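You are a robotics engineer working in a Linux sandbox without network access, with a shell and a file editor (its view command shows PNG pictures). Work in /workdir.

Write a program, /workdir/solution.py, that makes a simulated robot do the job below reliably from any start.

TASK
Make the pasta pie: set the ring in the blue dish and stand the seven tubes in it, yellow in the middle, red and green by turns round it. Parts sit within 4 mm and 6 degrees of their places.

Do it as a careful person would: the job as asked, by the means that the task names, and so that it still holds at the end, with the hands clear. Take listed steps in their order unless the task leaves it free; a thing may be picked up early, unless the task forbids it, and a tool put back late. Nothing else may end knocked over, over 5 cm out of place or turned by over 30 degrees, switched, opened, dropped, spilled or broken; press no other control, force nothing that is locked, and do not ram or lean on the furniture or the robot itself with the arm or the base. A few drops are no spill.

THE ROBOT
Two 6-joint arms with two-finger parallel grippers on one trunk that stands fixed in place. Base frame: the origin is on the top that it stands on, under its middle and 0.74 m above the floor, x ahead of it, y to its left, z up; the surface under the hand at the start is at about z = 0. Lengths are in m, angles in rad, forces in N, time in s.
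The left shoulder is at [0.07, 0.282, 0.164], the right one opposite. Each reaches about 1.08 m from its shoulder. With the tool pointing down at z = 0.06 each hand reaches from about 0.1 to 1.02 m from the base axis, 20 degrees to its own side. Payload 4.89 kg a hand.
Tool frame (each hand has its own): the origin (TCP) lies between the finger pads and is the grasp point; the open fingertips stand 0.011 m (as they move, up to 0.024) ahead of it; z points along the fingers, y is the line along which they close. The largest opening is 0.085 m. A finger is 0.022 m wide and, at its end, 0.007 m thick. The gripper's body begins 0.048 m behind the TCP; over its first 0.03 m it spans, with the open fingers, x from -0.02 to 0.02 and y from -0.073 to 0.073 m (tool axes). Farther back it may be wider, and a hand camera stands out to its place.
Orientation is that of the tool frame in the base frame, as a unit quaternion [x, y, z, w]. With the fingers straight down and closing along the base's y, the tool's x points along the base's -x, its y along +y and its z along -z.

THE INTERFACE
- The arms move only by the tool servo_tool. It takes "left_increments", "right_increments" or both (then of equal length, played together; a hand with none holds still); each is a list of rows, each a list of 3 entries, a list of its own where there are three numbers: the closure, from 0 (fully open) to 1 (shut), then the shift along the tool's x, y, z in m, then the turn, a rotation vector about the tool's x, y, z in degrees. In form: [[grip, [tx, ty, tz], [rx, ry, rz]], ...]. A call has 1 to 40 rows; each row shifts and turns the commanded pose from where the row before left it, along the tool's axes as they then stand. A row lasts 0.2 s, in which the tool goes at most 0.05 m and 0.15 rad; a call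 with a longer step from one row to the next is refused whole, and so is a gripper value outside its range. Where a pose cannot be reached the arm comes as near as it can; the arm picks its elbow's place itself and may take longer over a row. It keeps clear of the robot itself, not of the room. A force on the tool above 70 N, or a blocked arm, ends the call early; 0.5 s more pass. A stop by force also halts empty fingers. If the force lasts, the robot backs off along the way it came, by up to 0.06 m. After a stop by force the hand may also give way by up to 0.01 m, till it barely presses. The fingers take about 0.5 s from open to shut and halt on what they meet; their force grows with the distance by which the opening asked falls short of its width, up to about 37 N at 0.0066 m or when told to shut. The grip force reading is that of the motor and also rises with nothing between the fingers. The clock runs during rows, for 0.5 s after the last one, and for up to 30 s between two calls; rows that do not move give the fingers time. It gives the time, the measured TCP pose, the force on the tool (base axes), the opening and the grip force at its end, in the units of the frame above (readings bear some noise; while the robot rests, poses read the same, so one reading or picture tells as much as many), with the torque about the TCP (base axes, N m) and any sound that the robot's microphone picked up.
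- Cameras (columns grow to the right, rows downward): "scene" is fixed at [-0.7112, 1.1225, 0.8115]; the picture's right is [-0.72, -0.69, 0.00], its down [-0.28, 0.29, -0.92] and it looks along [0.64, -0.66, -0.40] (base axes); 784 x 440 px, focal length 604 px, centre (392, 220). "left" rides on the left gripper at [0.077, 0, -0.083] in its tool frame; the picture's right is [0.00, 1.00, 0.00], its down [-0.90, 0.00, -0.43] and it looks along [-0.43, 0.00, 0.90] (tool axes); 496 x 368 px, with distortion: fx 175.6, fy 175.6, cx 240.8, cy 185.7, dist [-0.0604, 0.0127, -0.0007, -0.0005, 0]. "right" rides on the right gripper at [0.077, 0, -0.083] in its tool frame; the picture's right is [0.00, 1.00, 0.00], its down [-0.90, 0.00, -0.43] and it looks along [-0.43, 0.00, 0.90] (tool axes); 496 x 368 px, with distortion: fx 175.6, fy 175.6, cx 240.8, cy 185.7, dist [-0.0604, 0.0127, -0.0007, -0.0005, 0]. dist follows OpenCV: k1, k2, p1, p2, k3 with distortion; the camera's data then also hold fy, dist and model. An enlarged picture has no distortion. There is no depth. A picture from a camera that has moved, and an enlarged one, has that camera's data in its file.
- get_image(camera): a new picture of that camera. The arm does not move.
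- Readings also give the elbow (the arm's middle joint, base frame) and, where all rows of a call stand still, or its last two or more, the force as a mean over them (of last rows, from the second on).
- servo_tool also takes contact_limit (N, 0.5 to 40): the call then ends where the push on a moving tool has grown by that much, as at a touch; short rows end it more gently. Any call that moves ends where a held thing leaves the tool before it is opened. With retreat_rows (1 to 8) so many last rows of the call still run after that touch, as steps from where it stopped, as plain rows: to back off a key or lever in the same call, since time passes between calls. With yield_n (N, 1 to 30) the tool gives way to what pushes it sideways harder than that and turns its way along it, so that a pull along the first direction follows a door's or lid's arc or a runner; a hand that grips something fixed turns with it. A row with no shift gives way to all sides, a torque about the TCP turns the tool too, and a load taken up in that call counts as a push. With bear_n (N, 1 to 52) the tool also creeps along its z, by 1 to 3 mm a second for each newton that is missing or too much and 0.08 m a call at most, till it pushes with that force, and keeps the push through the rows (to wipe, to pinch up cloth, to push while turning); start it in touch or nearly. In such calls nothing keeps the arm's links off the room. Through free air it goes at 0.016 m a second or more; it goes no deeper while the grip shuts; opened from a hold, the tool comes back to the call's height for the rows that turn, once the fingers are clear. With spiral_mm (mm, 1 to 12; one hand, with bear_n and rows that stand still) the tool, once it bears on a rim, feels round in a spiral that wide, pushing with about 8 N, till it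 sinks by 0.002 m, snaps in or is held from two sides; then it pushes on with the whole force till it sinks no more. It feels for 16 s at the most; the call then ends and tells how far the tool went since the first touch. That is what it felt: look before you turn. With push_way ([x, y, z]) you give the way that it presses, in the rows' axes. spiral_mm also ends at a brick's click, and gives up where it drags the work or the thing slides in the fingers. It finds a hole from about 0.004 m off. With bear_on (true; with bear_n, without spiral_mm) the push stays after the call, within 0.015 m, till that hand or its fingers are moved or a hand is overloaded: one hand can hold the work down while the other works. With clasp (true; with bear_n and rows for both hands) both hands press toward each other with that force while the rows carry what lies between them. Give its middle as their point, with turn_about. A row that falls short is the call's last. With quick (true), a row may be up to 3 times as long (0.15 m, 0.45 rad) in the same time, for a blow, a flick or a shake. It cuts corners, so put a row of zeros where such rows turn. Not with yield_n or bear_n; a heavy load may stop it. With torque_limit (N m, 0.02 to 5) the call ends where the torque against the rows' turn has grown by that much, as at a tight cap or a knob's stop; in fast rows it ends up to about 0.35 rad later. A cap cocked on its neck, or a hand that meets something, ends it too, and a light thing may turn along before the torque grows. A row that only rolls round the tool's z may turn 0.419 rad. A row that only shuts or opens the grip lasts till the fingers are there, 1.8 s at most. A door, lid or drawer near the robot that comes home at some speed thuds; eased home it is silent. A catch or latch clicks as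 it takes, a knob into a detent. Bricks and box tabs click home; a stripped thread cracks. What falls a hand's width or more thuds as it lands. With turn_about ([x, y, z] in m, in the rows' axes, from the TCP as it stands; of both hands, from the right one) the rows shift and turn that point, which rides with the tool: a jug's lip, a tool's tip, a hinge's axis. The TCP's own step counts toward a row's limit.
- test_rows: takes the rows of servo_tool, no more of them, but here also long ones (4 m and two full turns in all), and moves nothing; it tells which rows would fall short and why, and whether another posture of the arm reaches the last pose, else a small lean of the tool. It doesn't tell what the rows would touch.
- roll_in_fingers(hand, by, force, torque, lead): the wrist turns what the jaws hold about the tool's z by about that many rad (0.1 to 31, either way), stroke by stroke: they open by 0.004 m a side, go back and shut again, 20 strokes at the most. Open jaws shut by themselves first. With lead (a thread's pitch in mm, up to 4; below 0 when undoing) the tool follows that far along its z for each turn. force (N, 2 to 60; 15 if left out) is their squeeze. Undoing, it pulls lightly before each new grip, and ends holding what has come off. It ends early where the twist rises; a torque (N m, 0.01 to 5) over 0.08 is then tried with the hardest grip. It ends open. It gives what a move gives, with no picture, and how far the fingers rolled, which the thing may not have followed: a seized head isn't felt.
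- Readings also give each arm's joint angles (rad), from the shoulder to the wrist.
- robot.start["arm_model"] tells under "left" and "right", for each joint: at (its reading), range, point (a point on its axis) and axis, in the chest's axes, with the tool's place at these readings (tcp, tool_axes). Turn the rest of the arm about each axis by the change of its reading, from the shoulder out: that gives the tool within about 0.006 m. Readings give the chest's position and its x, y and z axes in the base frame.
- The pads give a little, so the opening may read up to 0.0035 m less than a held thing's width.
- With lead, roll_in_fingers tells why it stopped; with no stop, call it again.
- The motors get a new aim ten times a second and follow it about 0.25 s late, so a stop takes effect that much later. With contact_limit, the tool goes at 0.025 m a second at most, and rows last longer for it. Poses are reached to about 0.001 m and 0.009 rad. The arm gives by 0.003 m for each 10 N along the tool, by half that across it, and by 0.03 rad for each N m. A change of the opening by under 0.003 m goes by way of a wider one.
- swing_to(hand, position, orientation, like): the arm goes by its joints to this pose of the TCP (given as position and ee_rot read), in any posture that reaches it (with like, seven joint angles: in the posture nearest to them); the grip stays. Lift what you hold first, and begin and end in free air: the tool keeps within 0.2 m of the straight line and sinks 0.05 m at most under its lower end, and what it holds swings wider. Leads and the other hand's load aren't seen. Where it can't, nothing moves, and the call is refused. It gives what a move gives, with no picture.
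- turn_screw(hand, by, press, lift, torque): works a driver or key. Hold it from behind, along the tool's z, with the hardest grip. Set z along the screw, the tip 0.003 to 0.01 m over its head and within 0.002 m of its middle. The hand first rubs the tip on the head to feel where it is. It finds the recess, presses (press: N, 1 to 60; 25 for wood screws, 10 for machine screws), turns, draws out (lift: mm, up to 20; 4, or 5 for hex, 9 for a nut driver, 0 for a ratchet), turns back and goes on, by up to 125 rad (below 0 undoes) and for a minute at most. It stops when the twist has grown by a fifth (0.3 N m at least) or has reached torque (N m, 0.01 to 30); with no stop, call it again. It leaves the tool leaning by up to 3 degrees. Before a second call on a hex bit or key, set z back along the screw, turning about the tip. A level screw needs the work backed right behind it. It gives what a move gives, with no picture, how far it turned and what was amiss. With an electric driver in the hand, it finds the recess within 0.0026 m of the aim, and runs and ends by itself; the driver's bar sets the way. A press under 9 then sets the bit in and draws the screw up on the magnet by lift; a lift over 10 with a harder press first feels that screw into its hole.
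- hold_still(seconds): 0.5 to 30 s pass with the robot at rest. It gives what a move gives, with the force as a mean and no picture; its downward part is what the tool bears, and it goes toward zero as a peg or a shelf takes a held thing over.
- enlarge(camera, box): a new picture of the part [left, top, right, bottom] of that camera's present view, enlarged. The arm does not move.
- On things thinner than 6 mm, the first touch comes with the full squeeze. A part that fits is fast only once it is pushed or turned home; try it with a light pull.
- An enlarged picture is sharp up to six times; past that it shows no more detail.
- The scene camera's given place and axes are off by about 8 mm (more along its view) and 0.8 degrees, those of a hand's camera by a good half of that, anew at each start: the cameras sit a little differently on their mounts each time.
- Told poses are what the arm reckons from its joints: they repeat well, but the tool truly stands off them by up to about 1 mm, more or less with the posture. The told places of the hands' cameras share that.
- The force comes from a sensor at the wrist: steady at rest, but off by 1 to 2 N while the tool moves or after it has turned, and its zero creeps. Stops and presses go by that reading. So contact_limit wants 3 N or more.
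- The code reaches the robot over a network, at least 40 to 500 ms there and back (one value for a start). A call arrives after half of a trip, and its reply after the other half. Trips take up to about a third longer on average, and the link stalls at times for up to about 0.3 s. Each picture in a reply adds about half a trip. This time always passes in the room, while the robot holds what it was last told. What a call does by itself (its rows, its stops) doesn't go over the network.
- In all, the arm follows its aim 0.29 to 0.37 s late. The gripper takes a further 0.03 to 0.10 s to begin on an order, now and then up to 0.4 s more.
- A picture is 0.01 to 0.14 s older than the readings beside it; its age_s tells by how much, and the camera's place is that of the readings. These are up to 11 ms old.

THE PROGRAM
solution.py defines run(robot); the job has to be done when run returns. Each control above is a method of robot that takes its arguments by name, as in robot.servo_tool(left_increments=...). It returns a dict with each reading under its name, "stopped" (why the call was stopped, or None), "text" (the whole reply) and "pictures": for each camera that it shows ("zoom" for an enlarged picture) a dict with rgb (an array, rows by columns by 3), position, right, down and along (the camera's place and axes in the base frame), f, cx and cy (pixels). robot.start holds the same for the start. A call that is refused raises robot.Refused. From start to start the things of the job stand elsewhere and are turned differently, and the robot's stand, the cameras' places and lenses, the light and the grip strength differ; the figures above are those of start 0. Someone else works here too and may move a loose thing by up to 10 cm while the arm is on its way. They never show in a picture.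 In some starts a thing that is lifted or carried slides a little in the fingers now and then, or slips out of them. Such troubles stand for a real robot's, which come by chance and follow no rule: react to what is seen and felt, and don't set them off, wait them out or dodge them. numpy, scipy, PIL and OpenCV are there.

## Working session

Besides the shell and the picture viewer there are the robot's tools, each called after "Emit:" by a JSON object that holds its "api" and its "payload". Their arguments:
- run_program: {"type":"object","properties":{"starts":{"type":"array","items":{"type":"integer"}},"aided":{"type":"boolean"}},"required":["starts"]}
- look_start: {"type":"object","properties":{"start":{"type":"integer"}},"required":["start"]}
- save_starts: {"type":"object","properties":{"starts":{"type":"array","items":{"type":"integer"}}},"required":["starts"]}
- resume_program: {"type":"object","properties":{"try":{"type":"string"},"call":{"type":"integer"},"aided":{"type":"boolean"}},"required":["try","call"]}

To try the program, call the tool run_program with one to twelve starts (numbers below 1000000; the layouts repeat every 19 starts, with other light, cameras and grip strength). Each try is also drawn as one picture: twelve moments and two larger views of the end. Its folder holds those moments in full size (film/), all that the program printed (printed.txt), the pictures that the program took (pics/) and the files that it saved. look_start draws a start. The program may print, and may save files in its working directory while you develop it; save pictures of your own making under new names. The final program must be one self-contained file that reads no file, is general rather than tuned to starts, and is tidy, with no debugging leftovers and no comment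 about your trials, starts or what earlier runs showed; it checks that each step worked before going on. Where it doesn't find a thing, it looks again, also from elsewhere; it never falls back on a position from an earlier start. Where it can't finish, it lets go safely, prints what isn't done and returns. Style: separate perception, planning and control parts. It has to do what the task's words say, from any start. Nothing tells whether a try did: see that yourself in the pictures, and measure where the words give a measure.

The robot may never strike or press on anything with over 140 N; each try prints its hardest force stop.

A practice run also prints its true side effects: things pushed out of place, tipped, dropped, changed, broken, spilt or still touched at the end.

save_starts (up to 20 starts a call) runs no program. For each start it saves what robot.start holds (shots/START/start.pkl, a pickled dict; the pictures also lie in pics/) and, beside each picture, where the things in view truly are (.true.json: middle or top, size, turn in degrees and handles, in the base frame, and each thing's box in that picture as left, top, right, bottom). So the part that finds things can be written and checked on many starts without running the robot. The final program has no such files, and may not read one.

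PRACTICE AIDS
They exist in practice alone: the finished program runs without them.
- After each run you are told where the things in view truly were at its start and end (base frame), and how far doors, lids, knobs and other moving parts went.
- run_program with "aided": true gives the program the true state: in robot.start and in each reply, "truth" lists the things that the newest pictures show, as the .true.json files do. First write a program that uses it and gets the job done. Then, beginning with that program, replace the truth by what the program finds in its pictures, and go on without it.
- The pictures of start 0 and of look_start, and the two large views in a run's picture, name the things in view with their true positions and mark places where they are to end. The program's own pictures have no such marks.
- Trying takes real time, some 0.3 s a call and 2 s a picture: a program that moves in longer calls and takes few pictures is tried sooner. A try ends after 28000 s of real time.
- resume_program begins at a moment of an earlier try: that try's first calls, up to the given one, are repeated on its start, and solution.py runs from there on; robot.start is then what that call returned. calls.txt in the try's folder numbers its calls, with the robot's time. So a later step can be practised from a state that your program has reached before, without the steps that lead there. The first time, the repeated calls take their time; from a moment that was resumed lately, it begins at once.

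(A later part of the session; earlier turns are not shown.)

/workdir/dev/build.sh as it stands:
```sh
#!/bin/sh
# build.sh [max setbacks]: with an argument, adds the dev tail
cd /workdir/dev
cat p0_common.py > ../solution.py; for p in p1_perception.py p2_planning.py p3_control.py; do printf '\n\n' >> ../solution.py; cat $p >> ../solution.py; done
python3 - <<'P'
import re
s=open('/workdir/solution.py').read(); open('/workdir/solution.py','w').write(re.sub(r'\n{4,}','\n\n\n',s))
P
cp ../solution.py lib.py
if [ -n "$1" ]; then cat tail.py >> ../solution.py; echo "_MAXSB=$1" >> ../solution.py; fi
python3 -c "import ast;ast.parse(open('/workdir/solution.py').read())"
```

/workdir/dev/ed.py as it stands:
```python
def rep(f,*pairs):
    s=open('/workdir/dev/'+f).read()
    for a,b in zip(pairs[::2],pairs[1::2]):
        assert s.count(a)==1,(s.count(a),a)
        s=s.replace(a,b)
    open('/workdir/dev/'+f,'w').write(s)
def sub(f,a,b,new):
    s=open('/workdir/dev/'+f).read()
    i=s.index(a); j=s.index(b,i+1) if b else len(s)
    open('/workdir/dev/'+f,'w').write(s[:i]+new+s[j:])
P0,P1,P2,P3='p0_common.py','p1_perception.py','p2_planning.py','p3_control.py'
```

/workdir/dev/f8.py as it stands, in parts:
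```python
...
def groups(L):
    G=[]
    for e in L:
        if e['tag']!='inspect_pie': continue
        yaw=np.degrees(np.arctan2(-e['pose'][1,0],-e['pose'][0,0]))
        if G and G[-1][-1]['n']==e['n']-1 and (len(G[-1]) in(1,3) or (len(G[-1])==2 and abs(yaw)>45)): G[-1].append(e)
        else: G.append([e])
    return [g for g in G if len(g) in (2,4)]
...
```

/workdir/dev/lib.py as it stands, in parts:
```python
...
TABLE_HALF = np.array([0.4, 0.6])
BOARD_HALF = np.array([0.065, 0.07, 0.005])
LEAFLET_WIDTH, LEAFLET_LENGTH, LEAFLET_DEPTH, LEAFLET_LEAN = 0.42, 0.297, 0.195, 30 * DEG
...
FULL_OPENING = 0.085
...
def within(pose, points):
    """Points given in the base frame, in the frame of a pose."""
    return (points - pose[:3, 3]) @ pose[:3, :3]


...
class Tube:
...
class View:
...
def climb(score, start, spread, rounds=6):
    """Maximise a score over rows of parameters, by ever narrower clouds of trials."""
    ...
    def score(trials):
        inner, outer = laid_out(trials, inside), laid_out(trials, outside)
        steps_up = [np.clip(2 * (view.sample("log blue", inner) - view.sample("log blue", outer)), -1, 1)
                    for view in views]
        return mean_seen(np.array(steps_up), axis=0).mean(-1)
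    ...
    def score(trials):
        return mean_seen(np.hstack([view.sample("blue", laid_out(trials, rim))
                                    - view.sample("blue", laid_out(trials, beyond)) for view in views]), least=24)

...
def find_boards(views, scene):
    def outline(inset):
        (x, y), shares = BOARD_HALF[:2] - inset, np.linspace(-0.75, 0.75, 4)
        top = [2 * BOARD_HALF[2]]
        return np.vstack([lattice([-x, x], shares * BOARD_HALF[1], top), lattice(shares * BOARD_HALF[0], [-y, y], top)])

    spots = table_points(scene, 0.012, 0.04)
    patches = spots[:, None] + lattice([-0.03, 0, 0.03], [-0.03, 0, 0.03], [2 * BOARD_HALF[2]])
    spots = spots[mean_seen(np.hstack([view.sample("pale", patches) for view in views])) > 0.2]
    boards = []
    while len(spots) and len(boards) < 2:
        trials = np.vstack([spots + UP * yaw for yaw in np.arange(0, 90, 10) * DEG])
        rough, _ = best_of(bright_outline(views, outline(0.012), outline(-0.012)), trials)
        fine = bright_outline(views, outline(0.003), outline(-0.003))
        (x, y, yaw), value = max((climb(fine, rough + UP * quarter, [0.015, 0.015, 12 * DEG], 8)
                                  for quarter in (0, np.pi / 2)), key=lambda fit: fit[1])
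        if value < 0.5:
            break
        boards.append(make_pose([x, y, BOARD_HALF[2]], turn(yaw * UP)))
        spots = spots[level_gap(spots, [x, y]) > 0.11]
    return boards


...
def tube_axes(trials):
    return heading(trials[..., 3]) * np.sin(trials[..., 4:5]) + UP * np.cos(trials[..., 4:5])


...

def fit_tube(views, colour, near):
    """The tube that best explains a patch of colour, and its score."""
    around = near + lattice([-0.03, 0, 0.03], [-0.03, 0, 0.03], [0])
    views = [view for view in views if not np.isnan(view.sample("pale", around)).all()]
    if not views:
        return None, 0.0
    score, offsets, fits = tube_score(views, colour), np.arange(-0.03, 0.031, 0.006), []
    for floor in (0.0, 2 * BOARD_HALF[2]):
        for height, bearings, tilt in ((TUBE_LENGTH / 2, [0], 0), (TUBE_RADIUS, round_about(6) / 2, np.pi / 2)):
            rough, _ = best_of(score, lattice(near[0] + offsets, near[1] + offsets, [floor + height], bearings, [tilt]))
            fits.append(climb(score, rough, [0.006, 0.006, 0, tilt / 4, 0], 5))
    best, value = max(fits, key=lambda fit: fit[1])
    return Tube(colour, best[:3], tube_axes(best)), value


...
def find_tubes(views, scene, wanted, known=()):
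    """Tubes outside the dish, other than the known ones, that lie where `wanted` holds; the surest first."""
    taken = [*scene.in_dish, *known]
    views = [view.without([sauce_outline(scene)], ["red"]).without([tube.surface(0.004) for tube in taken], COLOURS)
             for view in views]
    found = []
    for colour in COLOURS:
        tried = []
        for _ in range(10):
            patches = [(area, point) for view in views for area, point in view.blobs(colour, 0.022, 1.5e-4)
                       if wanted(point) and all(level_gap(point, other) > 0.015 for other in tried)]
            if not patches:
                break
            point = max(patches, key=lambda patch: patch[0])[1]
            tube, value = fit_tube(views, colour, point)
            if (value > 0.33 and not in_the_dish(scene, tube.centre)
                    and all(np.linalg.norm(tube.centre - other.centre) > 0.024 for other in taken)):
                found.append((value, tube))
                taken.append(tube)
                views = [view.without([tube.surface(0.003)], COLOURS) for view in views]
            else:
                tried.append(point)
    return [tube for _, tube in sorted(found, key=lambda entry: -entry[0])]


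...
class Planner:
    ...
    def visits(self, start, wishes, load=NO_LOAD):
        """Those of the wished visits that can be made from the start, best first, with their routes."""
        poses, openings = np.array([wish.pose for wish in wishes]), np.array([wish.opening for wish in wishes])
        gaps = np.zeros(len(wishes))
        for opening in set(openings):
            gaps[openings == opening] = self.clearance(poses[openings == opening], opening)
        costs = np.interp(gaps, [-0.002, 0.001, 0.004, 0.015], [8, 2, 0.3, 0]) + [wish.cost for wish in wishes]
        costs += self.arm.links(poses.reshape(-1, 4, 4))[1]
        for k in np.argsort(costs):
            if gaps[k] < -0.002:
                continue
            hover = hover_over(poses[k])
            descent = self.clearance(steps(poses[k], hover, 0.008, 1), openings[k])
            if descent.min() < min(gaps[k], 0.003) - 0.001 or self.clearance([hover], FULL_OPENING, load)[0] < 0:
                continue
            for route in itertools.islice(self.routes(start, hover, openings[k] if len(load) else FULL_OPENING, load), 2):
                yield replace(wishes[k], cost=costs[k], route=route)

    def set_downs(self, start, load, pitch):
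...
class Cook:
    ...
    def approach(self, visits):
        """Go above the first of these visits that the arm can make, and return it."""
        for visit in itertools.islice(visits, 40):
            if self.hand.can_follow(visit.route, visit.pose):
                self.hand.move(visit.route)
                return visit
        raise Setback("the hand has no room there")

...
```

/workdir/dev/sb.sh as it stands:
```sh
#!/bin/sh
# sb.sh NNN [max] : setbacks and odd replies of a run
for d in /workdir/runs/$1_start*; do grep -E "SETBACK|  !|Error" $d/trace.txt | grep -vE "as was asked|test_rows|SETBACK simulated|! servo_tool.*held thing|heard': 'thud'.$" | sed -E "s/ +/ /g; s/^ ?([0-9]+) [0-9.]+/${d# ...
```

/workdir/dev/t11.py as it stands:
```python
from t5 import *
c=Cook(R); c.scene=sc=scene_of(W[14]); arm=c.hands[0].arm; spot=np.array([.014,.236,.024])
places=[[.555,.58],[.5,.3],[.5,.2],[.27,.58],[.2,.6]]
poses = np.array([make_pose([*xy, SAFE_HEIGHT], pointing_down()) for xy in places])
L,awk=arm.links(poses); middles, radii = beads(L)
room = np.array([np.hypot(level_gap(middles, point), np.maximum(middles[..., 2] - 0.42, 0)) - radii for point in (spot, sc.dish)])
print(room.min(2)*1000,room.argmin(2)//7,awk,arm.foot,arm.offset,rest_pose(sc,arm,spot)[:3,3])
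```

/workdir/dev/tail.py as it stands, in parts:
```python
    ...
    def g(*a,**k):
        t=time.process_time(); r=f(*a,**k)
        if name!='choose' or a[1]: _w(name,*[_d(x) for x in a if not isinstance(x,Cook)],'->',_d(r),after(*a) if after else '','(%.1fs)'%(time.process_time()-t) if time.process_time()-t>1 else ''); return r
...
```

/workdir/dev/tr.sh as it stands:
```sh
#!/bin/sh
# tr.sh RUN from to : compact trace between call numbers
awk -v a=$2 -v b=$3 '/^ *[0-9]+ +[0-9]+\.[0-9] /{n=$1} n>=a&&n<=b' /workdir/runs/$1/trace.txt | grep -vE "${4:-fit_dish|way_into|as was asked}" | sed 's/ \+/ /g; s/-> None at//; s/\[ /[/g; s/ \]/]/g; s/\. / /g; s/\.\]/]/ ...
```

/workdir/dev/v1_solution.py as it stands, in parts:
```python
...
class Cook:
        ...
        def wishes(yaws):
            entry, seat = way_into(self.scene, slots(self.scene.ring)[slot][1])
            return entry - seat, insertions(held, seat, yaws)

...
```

Emit:
{"api": "run_program", "payload": {"starts": [71,79,77,82], "aided": true}}

```text
start 71: the program ran to its end; ended at 1087 s after 637 calls; force stops 0; side effects: none; picture: runs/019_start71/film.png
truly, at the start (base frame, m): baking ring middle [0.255, 0.43, 0.017], turned -149.0 degrees; filled pasta tube middle [0.305, -0.202, 0.034], turned -86.0 degrees; filled pasta tube middle [0.014, 0.236, 0.024], turned 46.0 degrees; filled pasta tube middle [0.257, 0.164, 0.034], turned -135.0 degrees; filled pasta tube middle [0.253, -0.132, 0.034], turned -144.0 degrees; filled pasta tube middle [0.218, 0.231, 0.034], turned 35.0 degrees; filled pasta tube middle [0.326, -0.144, 0.034], turned -161.0 degrees; filled pasta tube middle [0.062, -0.07, 0.024], turned 66.0 degrees; leaflet middle [0.498, 0.034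, 0.133], turned -102.0 degrees; iron pie dish middle [0.255, 0.011, 0.009], turned -90.0 degrees; floured board middle [0.268, -0.172, 0.005], turned -86.0 degrees; floured board middle [0.228, 0.18, 0.005], turned -90.0 degrees
truly, at the end (base frame, m): baking ring middle [0.254, 0.005, 0.025], turned -109.0 degrees; filled pasta tube middle [0.255, 0.012, 0.032], turned -149.0 degrees; filled pasta tube middle [0.229, -0.005, 0.032], turned 39.0 degrees; filled pasta tube middle [0.282, 0.026, 0.032], turned -145.0 degrees; filled pasta tube middle [0.255, 0.042, 0.032], turned -124.0 degrees; filled pasta tube middle [0.228, 0.025, 0.032], turned 40.0 degrees; filled pasta tube middle [0.283, -0.005, 0.032], turned 25.0 degrees; filled pasta tube middle [0.256, -0.019, 0.032], turned 22.0 degrees; leaflet middle [0.498, 0.034, 0.133], turned -102.0 degrees; floured board middle [0.268, -0.172, 0.005], turned -86.0 degrees; floured board middle [0.228, 0.18, 0.005], turned -90.0 degrees
The pasta pie is made.
setbacks 4

start 79: the program ran to its end; ended at 998 s after 612 calls; force stops 0; side effects: none; picture: runs/019_start79/film.png
truly, at the start (base frame, m): baking ring middle [0.304, 0.29, 0.017], turned -44.0 degrees; filled pasta tube middle [0.26, -0.341, 0.024], turned 78.0 degrees; filled pasta tube middle [0.263, 0.161, 0.034], turned 81.0 degrees; filled pasta tube middle [0.351, -0.028, 0.024], turned 108.0 degrees; filled pasta tube middle [0.2, -0.225, 0.034], turned -98.0 degrees; filled pasta tube middle [0.137, -0.098, 0.024], turned 95.0 degrees; filled pasta tube middle [0.264, -0.215, 0.024], turned -50.0 degrees; filled pasta tube middle [0.179, -0.331, 0.034], turned 159.0 degrees; leaflet middle [0.522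, -0.084, 0.133], turned -83.0 degrees; floured board middle [0.275, 0.108, 0.005], turned -98.0 degrees
truly, at the end (base frame, m): baking ring middle [0.253, -0.095, 0.025], turned -109.0 degrees; filled pasta tube middle [0.255, -0.089, 0.032], turned -49.0 degrees; filled pasta tube middle [0.228, -0.104, 0.032], turned 61.0 degrees; filled pasta tube middle [0.282, -0.073, 0.032], turned 103.0 degrees; filled pasta tube middle [0.256, -0.058, 0.032], turned -87.0 degrees; filled pasta tube middle [0.227, -0.073, 0.032], turned 175.0 degrees; filled pasta tube middle [0.282, -0.105, 0.032], turned -75.0 degrees; filled pasta tube middle [0.256, -0.12, 0.032], turned -116.0 degrees; leaflet middle [0.522, -0.084, 0.133], turned -83.0 degrees; floured board middle [0.275, 0.108, 0.005], turned -98.0 degrees
The pasta pie is made.
setbacks 3

start 77: the program ran to its end; ended at 862 s after 532 calls; force stops 0; side effects: none; picture: runs/019_start77/film.png
truly, at the start (base frame, m): baking ring middle [0.351, 0.245, 0.017], turned 79.0 degrees; filled pasta tube middle [0.401, -0.389, 0.024], turned -48.0 degrees; filled pasta tube middle [0.317, 0.097, 0.034], turned 46.0 degrees; filled pasta tube middle [0.433, 0.02, 0.024], turned 158.0 degrees; filled pasta tube middle [0.345, -0.286, 0.034], turned 121.0 degrees; filled pasta tube middle [0.244, 0.067, 0.034], turned 171.0 degrees; filled pasta tube middle [0.498, -0.29, 0.024], turned 175.0 degrees; filled pasta tube middle [0.441, -0.333, 0.024], turned -2.0 degrees; leaflet middle [0.622, -0.023, 0.133], turned -83.0 degrees; floured board middle [0.332, -0.255, 0.005], turned -97.0 degrees; floured board middle [0.307, 0.081, 0.005], turned -90.0 degrees; iron pie dish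 middle [0.355, -0.089, 0.009], turned -90.0 degrees
truly, at the end (base frame, m): baking ring middle [0.353, -0.095, 0.025], turned -110.0 degrees; filled pasta tube middle [0.355, -0.089, 0.032], turned 8.0 degrees; filled pasta tube middle [0.381, -0.104, 0.032], turned 72.0 degrees; filled pasta tube middle [0.328, -0.073, 0.032], turned 173.0 degrees; filled pasta tube middle [0.326, -0.103, 0.032], turned 152.0 degrees; filled pasta tube middle [0.381, -0.073, 0.032], turned 176.0 degrees; filled pasta tube middle [0.354, -0.058, 0.032], turned 165.0 degrees; filled pasta tube middle [0.355, -0.12, 0.032], turned 58.0 degrees; floured board middle [0.332, -0.255, 0.005], turned -97.0 degrees; iron pie dish middle [0.355, -0.089, 0.009], turned -90.0 degrees; leaflet middle [0.622, -0.023, 0.133], turned -83.0 degrees; floured board middle [0.307, 0.081, 0.005], turned -90.0 degrees
The pasta pie is made.
setbacks 4

start 82: the program ran to its end; ended at 1274 s after 857 calls; force stops 0; side effects: none; picture: runs/019_start82/film.png
truly, at the start (base frame, m): baking ring middle [0.348, 0.313, 0.017], turned 24.0 degrees; filled pasta tube middle [0.424, -0.395, 0.024], turned 157.0 degrees; filled pasta tube middle [0.171, -0.012, 0.024], turned 52.0 degrees; filled pasta tube middle [0.379, 0.054, 0.034], turned -167.0 degrees; filled pasta tube middle [0.244, -0.217, 0.015], turned -91.0 degrees; filled pasta tube middle [0.25, -0.11, 0.024], turned 116.0 degrees; filled pasta tube middle [0.421, -0.184, 0.034], turned -168.0 degrees; filled pasta tube middle [0.184, -0.248, 0.024], turned 98.0 degrees; leaflet middle [0.605, -0.037, 0.133], turned -83.0 degrees; floured board middle [0.377, 0.099, 0.005], turned -110.0 degrees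; floured board middle [0.367, -0.241, 0.005], turned -83.0 degrees; iron pie dish middle [0.355, -0.089, 0.009], turned -90.0 degrees
truly, at the end (base frame, m): baking ring middle [0.353, -0.094, 0.025], turned -112.0 degrees; filled pasta tube middle [0.354, -0.087, 0.032], turned 146.0 degrees; filled pasta tube middle [0.382, -0.104, 0.032], turned 43.0 degrees; filled pasta tube middle [0.353, -0.119, 0.032], turned 71.0 degrees; filled pasta tube middle [0.328, -0.103, 0.032], turned -29.0 degrees; filled pasta tube middle [0.382, -0.072, 0.032], turned 120.0 degrees; filled pasta tube middle [0.355, -0.057, 0.032], turned -164.0 degrees; filled pasta tube middle [0.328, -0.072, 0.032], turned 156.0 degrees; floured board middle [0.367, -0.241, 0.005], turned -83.0 degrees; leaflet middle [0.605, -0.037, 0.133], turned -83.0 degrees; floured board middle [0.377, 0.099, 0.005], turned -110.0 degrees; iron pie dish middle [0.355, -0.089, 0.009], turned -90.0 degrees
The pasta pie is made.
setbacks 8
```

```bash
cd /workdir/dev; ./sb.sh 019 45 | cut -c1-130; grep -h "approach.* o34 c[0-9.]* rp" ../runs/019_*/trace.txt | grep -E "c([5-9]|1[0-9])\." | cut -c1-120; grep -c "test_rows" ../runs/019_*/trace.txt; grep "test_rows" ../runs/019_start71/trace.txt | cut -c1-260 | head -3
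```

```text
71:158 ! DISH [ -2 -11 0 ]
71:162 the dish is not where it was [tube, look_at_held, check_dish]
71:275 ! DISH [3 4 0]
71:279 the dish is not where it was [tube, look_at_held, check_dish]
71:347 ! OFF [ -3 -11 0 ]
71:379 ! DISH [-3 -3 0 ]
71:541 the hand has no room there [tube, _take2, take, approach]
71:576 the hand has no room there [tube, approach]
77:120 ! DISH [-47 51 0 ]
77:124 the dish is not where it was [tube, look_at_held, check_dish]
77:163 the fingers do not hold what they should [tube, _take2, take, check_hold]
77:226 ! DISH [-27 -64 0 ]
77:230 the dish is not where it was [tube, look_at_held, check_dish]
77:278 ! DISH [28 9 0 ]
77:282 the dish is not where it was [tube, look_at_held, check_dish]
77:403 ! OFF [ -4 -14 0 ]
79:95 ! DISH [45 53 0 ]
79:99 the dish is not where it was [add_ring, set_ring, look_at_held, check_dish]
79:143 ! DISH [ 44 -53 0 ]
79:147 the dish is not where it was [add_ring, set_ring, look_at_held, check_dish]
79:192 ! DISH [11 2 0 ]
79:196 the dish is not where it was [add_ring, set_ring, look_at_held, check_dish]
79:407 ! OFF [-5 -7 0 ]
82:95 ! DISH [ 6 -10 0 ]
82:99 the dish is not where it was [add_ring, set_ring, look_at_held, check_dish]
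82:167 ! DISH [69 7 0 ]
82:171 the dish is not where it was [tube, look_at_held, check_dish]
82:266 ! DISH [24 17 0 ]
82:270 the dish is not where it was [tube, look_at_held, check_dish]
82:372 the fingers do not hold what they should [tube, _take2, take, check_hold]
82:408 ! OFF [-4 -6 0 ]
82:489 the fingers do not hold what they should [tube, _take2, take, check_hold]
82:647 the fingers do not hold what they should [tube, _take2, take, check_hold]
82:708 the hand has no room there [tube, _take2, take, approach]
82:756 the hand has no room there [tube, _take2, take, approach]
 372  605.0 approach . -> V([287.6 -10.4  68.6] z[ 0.  0. -1.] x[-0.7  0.7  0. ] o34 c6.4 rp0)  
 374  607.2 approach . -> V([287.6 -10.4  68.6] z[ 0.  0. -1.] x[-0.7  0.7  0. ] o34 c6.4 rp0)  
 434  691.0 approach . -> V([222.4 -71.3  68.6] z[ 0.  0. -1.] x[-1.   0.3  0. ] o34 c6.8 rp0)  
 436  693.2 approach . -> V([222.4 -71.3  68.6] z[ 0.  0. -1.] x[-1.   0.3  0. ] o34 c6.8 rp0)  
 461  747.8 approach . -> V([ 243.3 -100.3   68.6] z[ 0.  0. -1.] x[-0.9 -0.5  0. ] o34 c6.6 rp0)  
 463  750.0 approach . -> V([ 243.3 -100.3   68.6] z[ 0.  0. -1.] x[-0.9 -0.5  0. ] o34 c6.6 rp0)  
 433  629.4 approach . -> V([320.9 -73.2  68.6] z[ 0.  0. -1.] x[-1.  0.  0.] o34 c7.1 rp0)  
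 435  631.4 approach . -> V([320.9 -73.2  68.6] z[ 0.  0. -1.] x[-1.  0.  0.] o34 c7.1 rp0)  
 460  683.7 approach . -> V([343.9 -99.7  68.6] z[ 0.  0. -1.] x[-0.9 -0.5  0. ] o34 c6.8 rp0)  
 462  685.6 approach . -> V([343.9 -99.7  68.6] z[ 0.  0. -1.] x[-0.9 -0.5  0. ] o34 c6.8 rp0)  
../runs/019_start71/trace.txt:17
../runs/019_start77/trace.txt:0
../runs/019_start79/trace.txt:20
../runs/019_start82/trace.txt:60
 532  923.5   ! test_rows {'right hand would fall short': 'row 10, 11, 12, 13, 14 (row 10: the arm would meet the other arm; short by 0.026 m and 0.07 rad; another posture of the arm reaches the last pose)'}
 533  923.5   ! test_rows {'right hand would fall short': 'row 10, 11, 12, 13, 14 (row 10: the arm would meet the other arm; short by 0.034 m and 0.105 rad; another posture of the arm reaches the last pose)'}
 534  923.5   ! test_rows {'right hand would fall short': 'row 10, 11, 12, 13, 14 (row 10: the arm would meet the other arm; short by 0.026 m and 0.07 rad; another posture of the arm reaches the last pose)'}
```

```bash
cd /workdir/dev; f() { W=200 ./tr.sh $1 $2 $3 'fit_dish|way_into|as was asked|set_opening|feel_to|loose|fit_ring|read_|in \[' | sed -E "s/; another posture.*//; s/'//g; s/hand would fall short: //" | awk '/test_rows/{n++; if(n>2)next} !/test_rows/{n=0} {print}'; echo; }; f 019_start71 525 637; f 019_start82 640 800; f 019_start79 0 700 | grep -B2 -A2 test_rows
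```

```text
 531 923.5 choose [r[16 235.3 24]] -> [r[16 235.3 24], right] (1.8s)
 532 923.5 ! test_rows {right row 10, 11, 12, 13, 14 (row 10: the arm would meet the other arm; short by 0.026 m and 0.07 rad
 533 923.5 ! test_rows {right row 10, 11, 12, 13, 14 (row 10: the arm would meet the other arm; short by 0.034 m and 0.105 rad
 541 923.5 SETBACK the hand has no room there [next_step, add_tube, stand_in_pie, _take2, take, approach]
 557 948.6 choose [r[14.9 234.8 24]] -> [r[14.9 234.8 24], right] (1.6s)
 560 955.6 ! test_rows {right row 26, 27 (row 26: the arm would meet the other arm; short by 0.013 m and 0.017 rad
 561 955.6 ! test_rows {right row 20, 21, 22, 23 (row 20: the arm would meet the other arm; short by 0.009 m and 0.0 rad
 563 963.5 approach  -> V([14.9 234.8 60.6] z[0 0 -1] x[-0.5 -0.9 0] o50 c1.1 rp0) 
 564 963.5 look_closely r[14.9 234.8 24] -> r[14.8 235.5 24] 
 565 963.5 ! test_rows {right row 1, 2, 3, 4, 5, 6, 7 (row 1: the arm would meet the other arm; short by 0.0 m and 0.087 rad
 566 963.5 ! test_rows {right row 1, 2, 3, 4, 5, 6, 7 (row 1: the arm would meet the other arm; short by 0.0 m and 0.087 rad
 568 966.5 approach  -> V([14.8 235.5 60.6] z[0 0 -1] x[-0.5 -0.9 0] o50 c1.1 rp0) 
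 574 977.5 ! test_rows {right row 1, 2, 3, 4, 5, 6, 7, 8, 9, 10, 11, 12, 13, 14 (row 1: the arm would meet the other arm; short by 0.033 m and 0.017 rad
 575 977.5 ! test_rows {right row 1, 2, 3, 4, 5, 6, 7, 8, 9, 10, 11, 12, 13, 14 (row 1: the arm would meet the other arm; short by 0.033 m and 0.0 rad
 576 977.5 SETBACK the hand has no room there [next_step, add_tube, stand_in_pie, approach]
 578 992.8 approach  -> V([579.1 -290 60.6] z[0 0 -1] x[-1 0 0] o64 c1.2 rp0) (2.4s)
 582 1002.7 set_down -> None (2.5s)
 604 1028.7 choose [r[574.3 -288 34]] -> [r[574.3 -288 34], right] (1.2s)
 608 1039.0 approach  -> V([574.3 -288 70.6] z[0 0 -1] x[-1 0 0] o50 c0.0 rp0) 
 609 1039.0 look_closely r[574.3 -288 34] -> r[580.8 -290.6 24] 
 611 1041.5 approach  -> V([580.8 -290.6 60.6] z[0 0 -1] x[-1 0 0] o50 c0.0 rp0) 
 618 1059.4 approach  -> V([229.1 -5.6 80.7] z[0 0 -1] x[-0.6 -0.8 0] o34 c3.4 rp0) 
 620 1059.4 look_at_held -> None r[0.4 -0.8 36.8] 

 640 986.9 look_closely r[244.7 -217.3 15] t90.0 -> r[247.5 -218 25] t90.0 
 642 989.4 approach  -> V([266.2 -218.5 39] z[-0.6 0 -0.8] x[-0.8 0 0.6] o50 c4.2 rp-55) 
 647 1001.8 ! servo_tool {stopped: stopped in row 5 (right hand): the held thing left the tool; the commanded pose is now the measured one}
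 647 1001.8 SETBACK the fingers do not hold what they should [next_step, add_tube, stand_in_pie, _take2, take, check_hold]
 676 1039.0 choose [r[156.3 -347.3 25] t90.0] -> [r[156.3 -347.3 25] t90.0, right] (1.1s)
 679 1044.2 ! test_rows {right "row 27, 28 (row 27: the arm would meet the robots body; short by 0.005 m and 0.035 rad; no clear posture reaches the last pose from here)"}
 680 1044.2 ! test_rows {right "row 26, 27, 28 (row 26: the arm would meet the robots body; short by 0.02 m and 0.087 rad; no clear posture reaches the last pose from here)"}
 708 1044.2 SETBACK the hand has no room there [next_step, add_tube, stand_in_pie, _take2, take, approach]
 724 1077.2 choose [r[156.4 -347.1 25] t90.0] -> [r[156.4 -347.1 25] t90.0, right] (1.1s)
 727 1082.5 ! test_rows {right "row 27, 28 (row 27: the arm would meet the robots body; short by 0.004 m and 0.035 rad; no clear posture reaches the last pose from here)"}
 728 1082.5 ! test_rows {right "row 26, 27, 28 (row 26: the arm would meet the robots body; short by 0.02 m and 0.087 rad; no clear posture reaches the last pose from here)"}
 756 1082.5 SETBACK the hand has no room there [next_step, add_tube, stand_in_pie, _take2, take, approach]
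 784 1130.4 choose [r[150.9 -348.4 15] t90.0] -> [r[150.9 -348.4 15] t90.0, left] 
 788 1141.9 approach  -> V([156.3 -344.5 26.6] z[-0.4 -0.3 -0.9] x[0.7 0.5 -0.5] o68 c10.2 rp0) 
 789 1141.9 look_closely r[150.9 -348.4 15] t90.0 -> r[157.7 -344.1 25] t90.0 
 791 1143.8 approach  -> V([163.3 -340.5 36.6] z[-0.4 -0.3 -0.9] x[0.7 0.5 -0.5] o68 c10.0 rp0) 
 798 1162.0 approach  -> V([224.3 -110 28.4] z[0 0 -1] x[-0.5 0.9 0] o64 c0.7 rp0) 

 373 598.7 choose [y[261.1 -340.6 24]] -> [y[261.1 -340.6 24], right] (1.7s)
 381 613.3 choose [y[261.1 -340.6 24]] -> [y[261.1 -340.6 24], right] (1.6s)
 382 613.3 ! test_rows {right "row 8 (row 8: the arm would meet the robots body; short by 0.048 m and 0.0 rad; no clear posture reaches the last pose from here; it does with 
 383 613.3 ! test_rows {right "row 8 (row 8: the arm would meet the robots body; short by 0.048 m and 0.0 rad; no clear posture reaches the last pose from here; it does with 
 391 621.5 approach  -> V([261.1 -340.6 60.6] z[0 0 -1] x[-1 -0.3 0] o50 c1.7 rp0) 
 392 621.5 look_closely y[261.1 -340.6 24] -> y[260.8 -340.6 24] 
 393 621.5 ! test_rows {right "row 7 (row 7: the arm would meet the robots body; short by 0.05 m and 0.0 rad; no clear posture reaches the last pose from here; it does with t
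 394 621.5 ! test_rows {right "row 7 (row 7: the arm would meet the robots body; short by 0.05 m and 0.0 rad; no clear posture reaches the last pose from here; it does with t
 402 625.2 approach  -> V([260.8 -340.6 60.6] z[0 0 -1] x[-1 -0.3 0] o50 c1.7 rp0) 
 407 636.8 ! OFF [-5.5 -7.2 0]
--
 521 852.5 look_at_held -> None y[0.1 -0.5 36.9] 
 534 873.0 choose [g[178.3 -331.6 34]] -> [g[178.3 -331.6 34], left] (1.6s)
 537 878.2 ! test_rows {left row 20, 21, 22, 23 (row 20: the arm would meet the other arm; short by 0.013 m and 0.14 rad
 538 878.2 ! test_rows {left row 19, 20, 21, 22, 23 (row 19: the arm would meet the other arm; short by 0.009 m and 0.087 rad
 540 885.6 approach  -> V([178.3 -331.6 70.6] z[0 0 -1] x[0.9 0.5 0] o50 c3.0 rp0) 
 541 885.6 look_closely g[178.3 -331.6 34] -> g[179 -331.8 34] 
 542 885.6 ! test_rows {left row 4 (row 4: the arm would meet the other arm; short by 0.06 m and 0.0 rad
 543 885.6 ! test_rows {left row 4 (row 4: the arm would meet the other arm; short by 0.06 m and 0.0 rad
 545 888.3 approach  -> V([179 -331.8 70.6] z[0 0 -1] x[0.9 0.5 0] o50 c3.1 rp0) 
 552 904.0 approach  -> V([255.2 -120.3 80.7] z[0 0 -1] x[-0.5 0.9 0] o34 c3.2 rp0) 
```

```bash
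cd /workdir/dev; export OMP_NUM_THREADS=1; python3 t11.py; grep -h "look_closely .*t90.0 ->" ../runs/01[3-9]_*/trace.txt | sed -E 's/.*look_closely //; s/\[ */[/g; s/ +/ /g' | awk '{print $3, $8, $9}' | sed 's/t90.0//; s/[] .]\+/ /g' | sort | uniq -c | sort -rn | head; grep -ho "boards[0-9]" ../runs/01[5-9]_*/trace.txt | sort | uniq -c; grep -h "read_table.*boards[01]" ../runs/01[5-9]_*/trace.txt | awk '$1>60' | wc -l; grep -l "read_table.*boards1" ../runs/01[5-9]_*/trace.txt
```

```text
[[ 76.54   0.65 -18.66  45.56  51.44]
 [245.43 261.45 263.01 150.67  80.26]] [[0 0 0 2 3]
 [0 0 5 2 2]] [0.16 0.01 0.09 0.41 0.65] [0.06 0.42 0.16] -0.13403208 [0.55 0.58 0.36]
      2 15 72 5 15 
      1 25 5 25 
      1 25 2 25 
      1 25 184 25 
      1 25 154 7 25 
      1 25 15 
      1 25 121 25 
      1 25 -98 25 
      1 25 -255 1 15 
      1 25 -157 9 25 
     68 boards0
   1091 boards2
0
```

```bash
cd /workdir/dev; export OMP_NUM_THREADS=1; sed -i 's/^places=.*/places=[[.555,.58],[.45,.58],[.4,.58],[.36,.58],[.32,.58]]/' t11.py; python3 t11.py; python3 - <<'E'
import re,glob
for f in sorted(glob.glob('/workdir/runs/01[3-9]_*/trace.txt')):
    for l in open(f):
        m=re.search(r'look_closely \w\[(.*?)\] t90.0 -> \w\[(.*?)\]',l)
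        if m:
            a,b=[list(map(float,g.split())) for g in m.groups()]
            if a[2]!=b[2]: print(f.split('/')[-2],l.split()[0],a,b)
E
```

```text
[[ 76.54  47.49  30.74  25.72  32.18]
 [245.43 251.35 245.78 230.13 201.16]] [[0 1 1 1 1]
 [0 0 1 2 2]] [0.16 0.02 0.02 0.02 0.16] [0.06 0.42 0.16] -0.13403208 [0.55 0.58 0.36]
013_start23 274 [405.0, -15.2, 15.0] [404.6, -16.3, 25.0]
013_start23 324 [325.2, -171.5, 15.0] [325.3, -171.1, 25.0]
013_start26 338 [165.0, -306.8, 15.0] [169.3, -304.3, 25.0]
013_start31 374 [79.0, -121.7, 15.0] [79.3, -121.9, 25.0]
014_start44 204 [154.2, 14.1, 15.0] [154.1, 13.3, 25.0]
015_start32 191 [243.8, 83.5, 15.0] [242.0, 82.4, 25.0]
015_start32 238 [230.0, -248.3, 15.0] [224.7, -250.6, 25.0]
015_start32 256 [369.3, -115.9, 25.5] [369.8, -120.6, 25.0]
015_start32 303 [186.4, -252.3, 25.0] [188.7, -255.1, 15.0]
015_start35 516 [214.2, 17.3, 15.0] [215.4, 18.2, 25.0]
015_start35 570 [349.3, -146.0, 15.0] [351.2, -147.0, 25.0]
017_start52 720 [573.0, 353.0, 15.0] [575.9, 353.8, 25.0]
017_start59 396 [201.0, 87.5, 15.0] [199.0, 85.3, 25.0]
017_start61 393 [404.9, -15.2, 15.0] [404.5, -13.0, 25.0]
017_start61 480 [324.3, -171.8, 15.0] [323.4, -174.4, 25.0]
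017_start64 509 [364.7, -204.7, 15.0] [365.9, -204.2, 25.0]
017_start64 616 [165.2, -305.8, 15.0] [168.9, -303.9, 25.0]
018_start69 251 [79.5, -120.9, 15.0] [78.0, -122.1, 25.0]
018_start69 846 [186.2, -143.6, 15.0] [186.4, -140.6, 25.0]
018_start70 366 [242.5, 85.4, 15.0] [244.3, 84.3, 25.0]
018_start70 412 [135.9, -17.4, 15.0] [139.3, -16.6, 25.0]
018_start70 481 [430.5, -25.7, 15.0] [430.7, -30.3, 25.0]
018_start70 536 [230.1, -247.7, 15.0] [225.7, -247.4, 25.0]
018_start70 675 [367.0, -153.0, 25.0] [369.7, -154.8, 15.0]
018_start73 561 [89.0, -59.1, 15.0] [87.4, -58.4, 25.0]
018_start73 603 [77.1, -56.3, 15.0] [77.1, -55.3, 25.0]
018_start73 621 [205.9, -120.5, 25.2] [205.7, -115.3, 25.0]
018_start73 670 [168.3, -115.0, 15.0] [171.2, -115.7, 25.0]
018_start84 677 [426.2, 11.6, 15.0] [426.8, 12.7, 25.0]
018_start84 866 [386.1, 110.9, 15.0] [387.7, 108.5, 25.0]
018_start84 968 [405.2, 63.3, 15.0] [406.9, 61.2, 25.0]
018_start84 1013 [244.2, 186.0, 15.0] [244.7, 183.4, 25.0]
018_start84 1114 [407.7, 83.2, 15.0] [409.0, 84.1, 25.0]
019_start82 589 [180.9, 69.7, 15.0] [183.2, 70.0, 25.0]
019_start82 640 [244.7, -217.3, 15.0] [247.5, -218.0, 25.0]
019_start82 789 [150.9, -348.4, 15.0] [157.7, -344.1, 25.0]
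```

```bash
cd /workdir/dev; export OMP_NUM_THREADS=1; python3 - <<'E'
from ed import *
rep(P1,'''def fit_tube(views, colour, near):
    """The tube that best explains a patch of colour, and its score."""''','''def floors_at(scene, point):
    """The heights at which a thing at this point may rest: on the table, on a board or, where in doubt, on either."""
    beyond = [np.max(np.abs(within(board, point)[:2]) - BOARD_HALF[:2]) for board in scene.boards]
    edge = min(beyond) if len(beyond) == BOARD_COUNT else 0.0
    return [floor for floor, possible in ((0.0, edge > -0.005), (2 * BOARD_HALF[2], edge < 0.005)) if possible]


def fit_tube(views, scene, colour, near):
    """The standing or lying tube that best explains a patch of colour, and its score."""''',
'''            fits.append(climb(score, rough, [0.006, 0.006, 0, tilt / 4, 0], 5))
    best, value = max(fits, key=lambda fit: fit[1])
    return Tube(colour, best[:3], tube_axes(best)), value
''','''            best, value = climb(score, rough, [0.006, 0.006, 0, tilt / 4, 0], 5)
            fits.append((best, value if floor in floors_at(scene, best[:3]) else 0.6 * value))
    best, value = max(fits, key=lambda fit: fit[1])
    return Tube(colour, best[:3], tube_axes(best)), value
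''',"fit_tube(views, colour, point)","fit_tube(views, scene, colour, point)","len(boards) < 2:","len(boards) < BOARD_COUNT:")
rep(P0,"BOARD_HALF = np.array([0.065, 0.07, 0.005])","BOARD_COUNT, BOARD_HALF = 2, np.array([0.065, 0.07, 0.005])")
rep(P2,'''        for k in np.argsort(costs):
            if gaps[k] < -0.002:''','''        detours = []
        for k in np.argsort(costs):
            if gaps[k] < -0.002:''','''            for route in itertools.islice(self.routes(start, hover, openings[k] if len(load) else FULL_OPENING, load), 2):
                yield replace(wishes[k], cost=costs[k], route=route)
''','''            visit = replace(wishes[k], cost=costs[k])
            routes = self.routes(start, hover, openings[k] if len(load) else FULL_OPENING, load)
            yield from (replace(visit, route=route) for route in itertools.islice(routes, 1))
            detours.append((visit, routes))
        for visit, routes in detours:
            yield from (replace(visit, route=route) for route in routes)
''','''best first, with their routes."""''','''best first; then again by other routes."""''')
rep(P3,"itertools.islice(visits, 40)","itertools.islice(visits, 120)")
E
./build.sh 12
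```

```text
(no output)
```

Emit:
{"api": "run_program", "payload": {"starts": [90,89,92,80], "aided": true}}

```text
start 90: the program ran to its end; ended at 692 s after 441 calls; force stops 0; side effects: none; picture: runs/020_start90/film.png
truly, at the start (base frame, m): baking ring middle [0.255, 0.43, 0.017], turned -149.0 degrees; filled pasta tube middle [0.305, -0.202, 0.034], turned -86.0 degrees; filled pasta tube middle [0.014, 0.236, 0.024], turned 46.0 degrees; filled pasta tube middle [0.257, 0.164, 0.034], turned -135.0 degrees; filled pasta tube middle [0.253, -0.132, 0.034], turned -144.0 degrees; filled pasta tube middle [0.218, 0.231, 0.034], turned 35.0 degrees; filled pasta tube middle [0.326, -0.144, 0.034], turned -161.0 degrees; filled pasta tube middle [0.062, -0.07, 0.024], turned 66.0 degrees; leaflet middle [0.498, 0.034, 0.133], turned -102.0 degrees; iron pie dish middle [0.255, 0.011, 0.009], turned -90.0 degrees; floured board middle [0.268, -0.172, 0.005], turned -86.0 degrees
truly, at the end (base frame, m): baking ring middle [0.253, 0.004, 0.025], turned -111.0 degrees; filled pasta tube middle [0.255, 0.009, 0.032], turned -51.0 degrees; filled pasta tube middle [0.227, -0.006, 0.032], turned 39.0 degrees; filled pasta tube middle [0.281, 0.026, 0.032], turned -145.0 degrees; filled pasta tube middle [0.255, 0.04, 0.032], turned -123.0 degrees; filled pasta tube middle [0.227, 0.025, 0.032], turned 15.0 degrees; filled pasta tube middle [0.282, -0.005, 0.032], turned -121.0 degrees; filled pasta tube middle [0.254, -0.021, 0.032], turned 4.0 degrees; leaflet middle [0.498, 0.034, 0.133], turned -102.0 degrees; floured board middle [0.268, -0.172, 0.005], turned -86.0 degrees; floured board middle [0.228, 0.18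, 0.005], turned -90.0 degrees
The pasta pie is made.
setbacks 2

start 89: the program ran to its end; ended at 657 s after 380 calls; force stops 0; side effects: none; picture: runs/020_start89/film.png
truly, at the start (base frame, m): baking ring middle [0.486, 0.413, 0.017], turned 135.0 degrees; filled pasta tube middle [0.23, -0.249, 0.015], turned -179.0 degrees; filled pasta tube middle [0.278, 0.238, 0.034], turned -50.0 degrees; filled pasta tube middle [0.436, 0.209, 0.024], turned 137.0 degrees; filled pasta tube middle [0.353, -0.091, 0.024], turned -144.0 degrees; filled pasta tube middle [0.243, 0.084, 0.015], turned 138.0 degrees; filled pasta tube middle [0.247, -0.111, 0.034], turned -82.0 degrees; filled pasta tube middle [0.189, -0.254, 0.015], turned -177.0 degrees; leaflet middle [0.587, 0.102, 0.133], turned -90.0 degrees; iron pie dish middle [0.355, 0.011, 0.009], turned -90.0 degrees; floured board middle [0.297, 0.206, 0.005], turned -59.0 degrees
truly, at the end (base frame, m): baking ring middle [0.352, 0.005, 0.025], turned -109.0 degrees; filled pasta tube middle [0.354, 0.012, 0.032], turned 128.0 degrees; filled pasta tube middle [0.326, -0.005, 0.032], turned -74.0 degrees; filled pasta tube middle [0.38, 0.026, 0.032], turned 112.0 degrees; filled pasta tube middle [0.381, -0.004, 0.032], turned -168.0 degrees; filled pasta tube middle [0.327, 0.026, 0.032], turned -15.0 degrees; filled pasta tube middle [0.354, 0.042, 0.032], turned -62.0 degrees; filled pasta tube middle [0.355, -0.02, 0.032], turned -150.0 degrees; leaflet middle [0.587, 0.102, 0.133], turned -90.0 degrees; floured board middle [0.297, 0.206, 0.005], turned -59.0 degrees; floured board middle [0.217, -0.147, 0.005], turned -82.0 degrees
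The pasta pie is made.
setbacks 0

start 92: the program ran to its end; ended at 684 s after 382 calls; force stops 0; side effects: none; picture: runs/020_start92/film.png
truly, at the start (base frame, m): baking ring middle [0.425, 0.347, 0.017], turned -171.0 degrees; filled pasta tube middle [0.458, -0.323, 0.015], turned 98.0 degrees; filled pasta tube middle [0.189, 0.178, 0.024], turned 76.0 degrees; filled pasta tube middle [0.404, 0.071, 0.015], turned 9.0 degrees; filled pasta tube middle [0.305, -0.187, 0.034], turned 63.0 degrees; filled pasta tube middle [0.113, -0.027, 0.024], turned 141.0 degrees; filled pasta tube middle [0.43, -0.176, 0.015], turned 100.0 degrees; filled pasta tube middle [0.152, -0.13, 0.024], turned 13.0 degrees; leaflet middle [0.569, -0.03, 0.133], turned -91.0 degrees; floured board middle [0.34, -0.238, 0.005], turned -74.0 degrees; iron pie dish middle [0.305, -0.039, 0.009], turned -90.0 degrees
truly, at the end (base frame, m): baking ring middle [0.303, -0.044, 0.025], turned -111.0 degrees; filled pasta tube middle [0.305, -0.039, 0.032], turned 28.0 degrees; filled pasta tube middle [0.304, -0.008, 0.032], turned 6.0 degrees; filled pasta tube middle [0.304, -0.07, 0.032], turned -151.0 degrees; filled pasta tube middle [0.331, -0.053, 0.032], turned 53.0 degrees; filled pasta tube middle [0.278, -0.024, 0.032], turned 31.0 degrees; filled pasta tube middle [0.278, -0.054, 0.032], turned 96.0 degrees; filled pasta tube middle [0.331, -0.023, 0.032], turned 34.0 degrees; floured board middle [0.34, -0.238, 0.005], turned -74.0 degrees; floured board middle [0.346, 0.162, 0.005], turned -80.0 degrees; leaflet middle [0.569, -0.03, 0.133], turned -91.0 degrees
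The pasta pie is made.
setbacks 0

start 80: the program ran to its end; ended at 642 s after 379 calls; force stops 0; side effects: none; picture: runs/020_start80/film.png
truly, at the start (base frame, m): baking ring middle [0.216, 0.276, 0.017], turned -121.0 degrees; filled pasta tube middle [0.515, -0.303, 0.024], turned 150.0 degrees; filled pasta tube middle [0.152, -0.008, 0.024], turned -80.0 degrees; filled pasta tube middle [0.405, -0.015, 0.015], turned -171.0 degrees; filled pasta tube middle [0.325, -0.171, 0.015], turned 15.0 degrees; filled pasta tube middle [0.219, -0.086, 0.024], turned 111.0 degrees; filled pasta tube middle [0.456, -0.166, 0.024], turned 121.0 degrees; filled pasta tube middle [0.244, -0.224, 0.024], turned 113.0 degrees; leaflet middle [0.605, -0.046, 0.133], turned -95.0 degrees; floured board middle [0.38, 0.094, 0.005], turned -82.0 degrees; floured board middle [0.355, -0.264, 0.005], turned -90.0 degrees; iron pie dish middle [0.355, -0.089, 0.009], turned -90.0 degrees
truly, at the end (base frame, m): baking ring middle [0.354, -0.093, 0.025], turned -110.0 degrees; filled pasta tube middle [0.355, -0.089, 0.032], turned -94.0 degrees; filled pasta tube middle [0.382, -0.104, 0.032], turned -105.0 degrees; filled pasta tube middle [0.355, -0.119, 0.032], turned -130.0 degrees; filled pasta tube middle [0.328, -0.105, 0.032], turned -133.0 degrees; filled pasta tube middle [0.382, -0.073, 0.032], turned 131.0 degrees; filled pasta tube middle [0.355, -0.058, 0.032], turned 126.0 degrees; filled pasta tube middle [0.327, -0.073, 0.032], turned -177.0 degrees; floured board middle [0.355, -0.264, 0.005], turned -90.0 degrees; leaflet middle [0.605, -0.046, 0.133], turned -95.0 degrees; floured board middle [0.38, 0.094, 0.005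], turned -82.0 degrees; iron pie dish middle [0.355, -0.089, 0.009], turned -90.0 degrees
The pasta pie is made.
setbacks 0
```

```bash
cd /workdir/dev; ./sb.sh 020 45 | cut -c1-130; grep -c "test_rows" ../runs/020_*/trace.txt; grep -h "look_closely .*t90.0 ->" ../runs/020_*/trace.txt | cut -c13-
```

```text
90:343 the hand has no room there [tube, take, approach]
90:379 the hand has no room there [tube, approach]
../runs/020_start80/trace.txt:0
../runs/020_start89/trace.txt:0
../runs/020_start90/trace.txt:16
../runs/020_start92/trace.txt:0
look_closely g[405.3 -15.4  15. ] t90.0 -> g[404.7 -15.5  15. ] t90.0  
look_closely r[ 324.8 -171.3   15. ] t90.0 -> r[ 324.8 -172.    15. ] t90.0  
look_closely g[241.5  84.3  15. ] t90.0 -> g[244.3  84.5  15. ] t90.0  
look_closely y[ 229.  -248.7   15. ] t90.0 -> y[ 229.2 -248.    15. ] t90.0  
look_closely g[ 188.6 -252.9   15. ] t90.0 -> g[ 188.5 -255.3   15. ] t90.0  
look_closely y[ 459.3 -323.2   15. ] t90.0 -> y[ 458.4 -322.9   15. ] t90.0  
look_closely g[404.   70.2  15. ] t90.0 -> g[403.6  70.3  15. ] t90.0  
look_closely r[ 431.  -176.8   15. ] t90.0 -> r[ 430.6 -175.2   15. ] t90.0  
```

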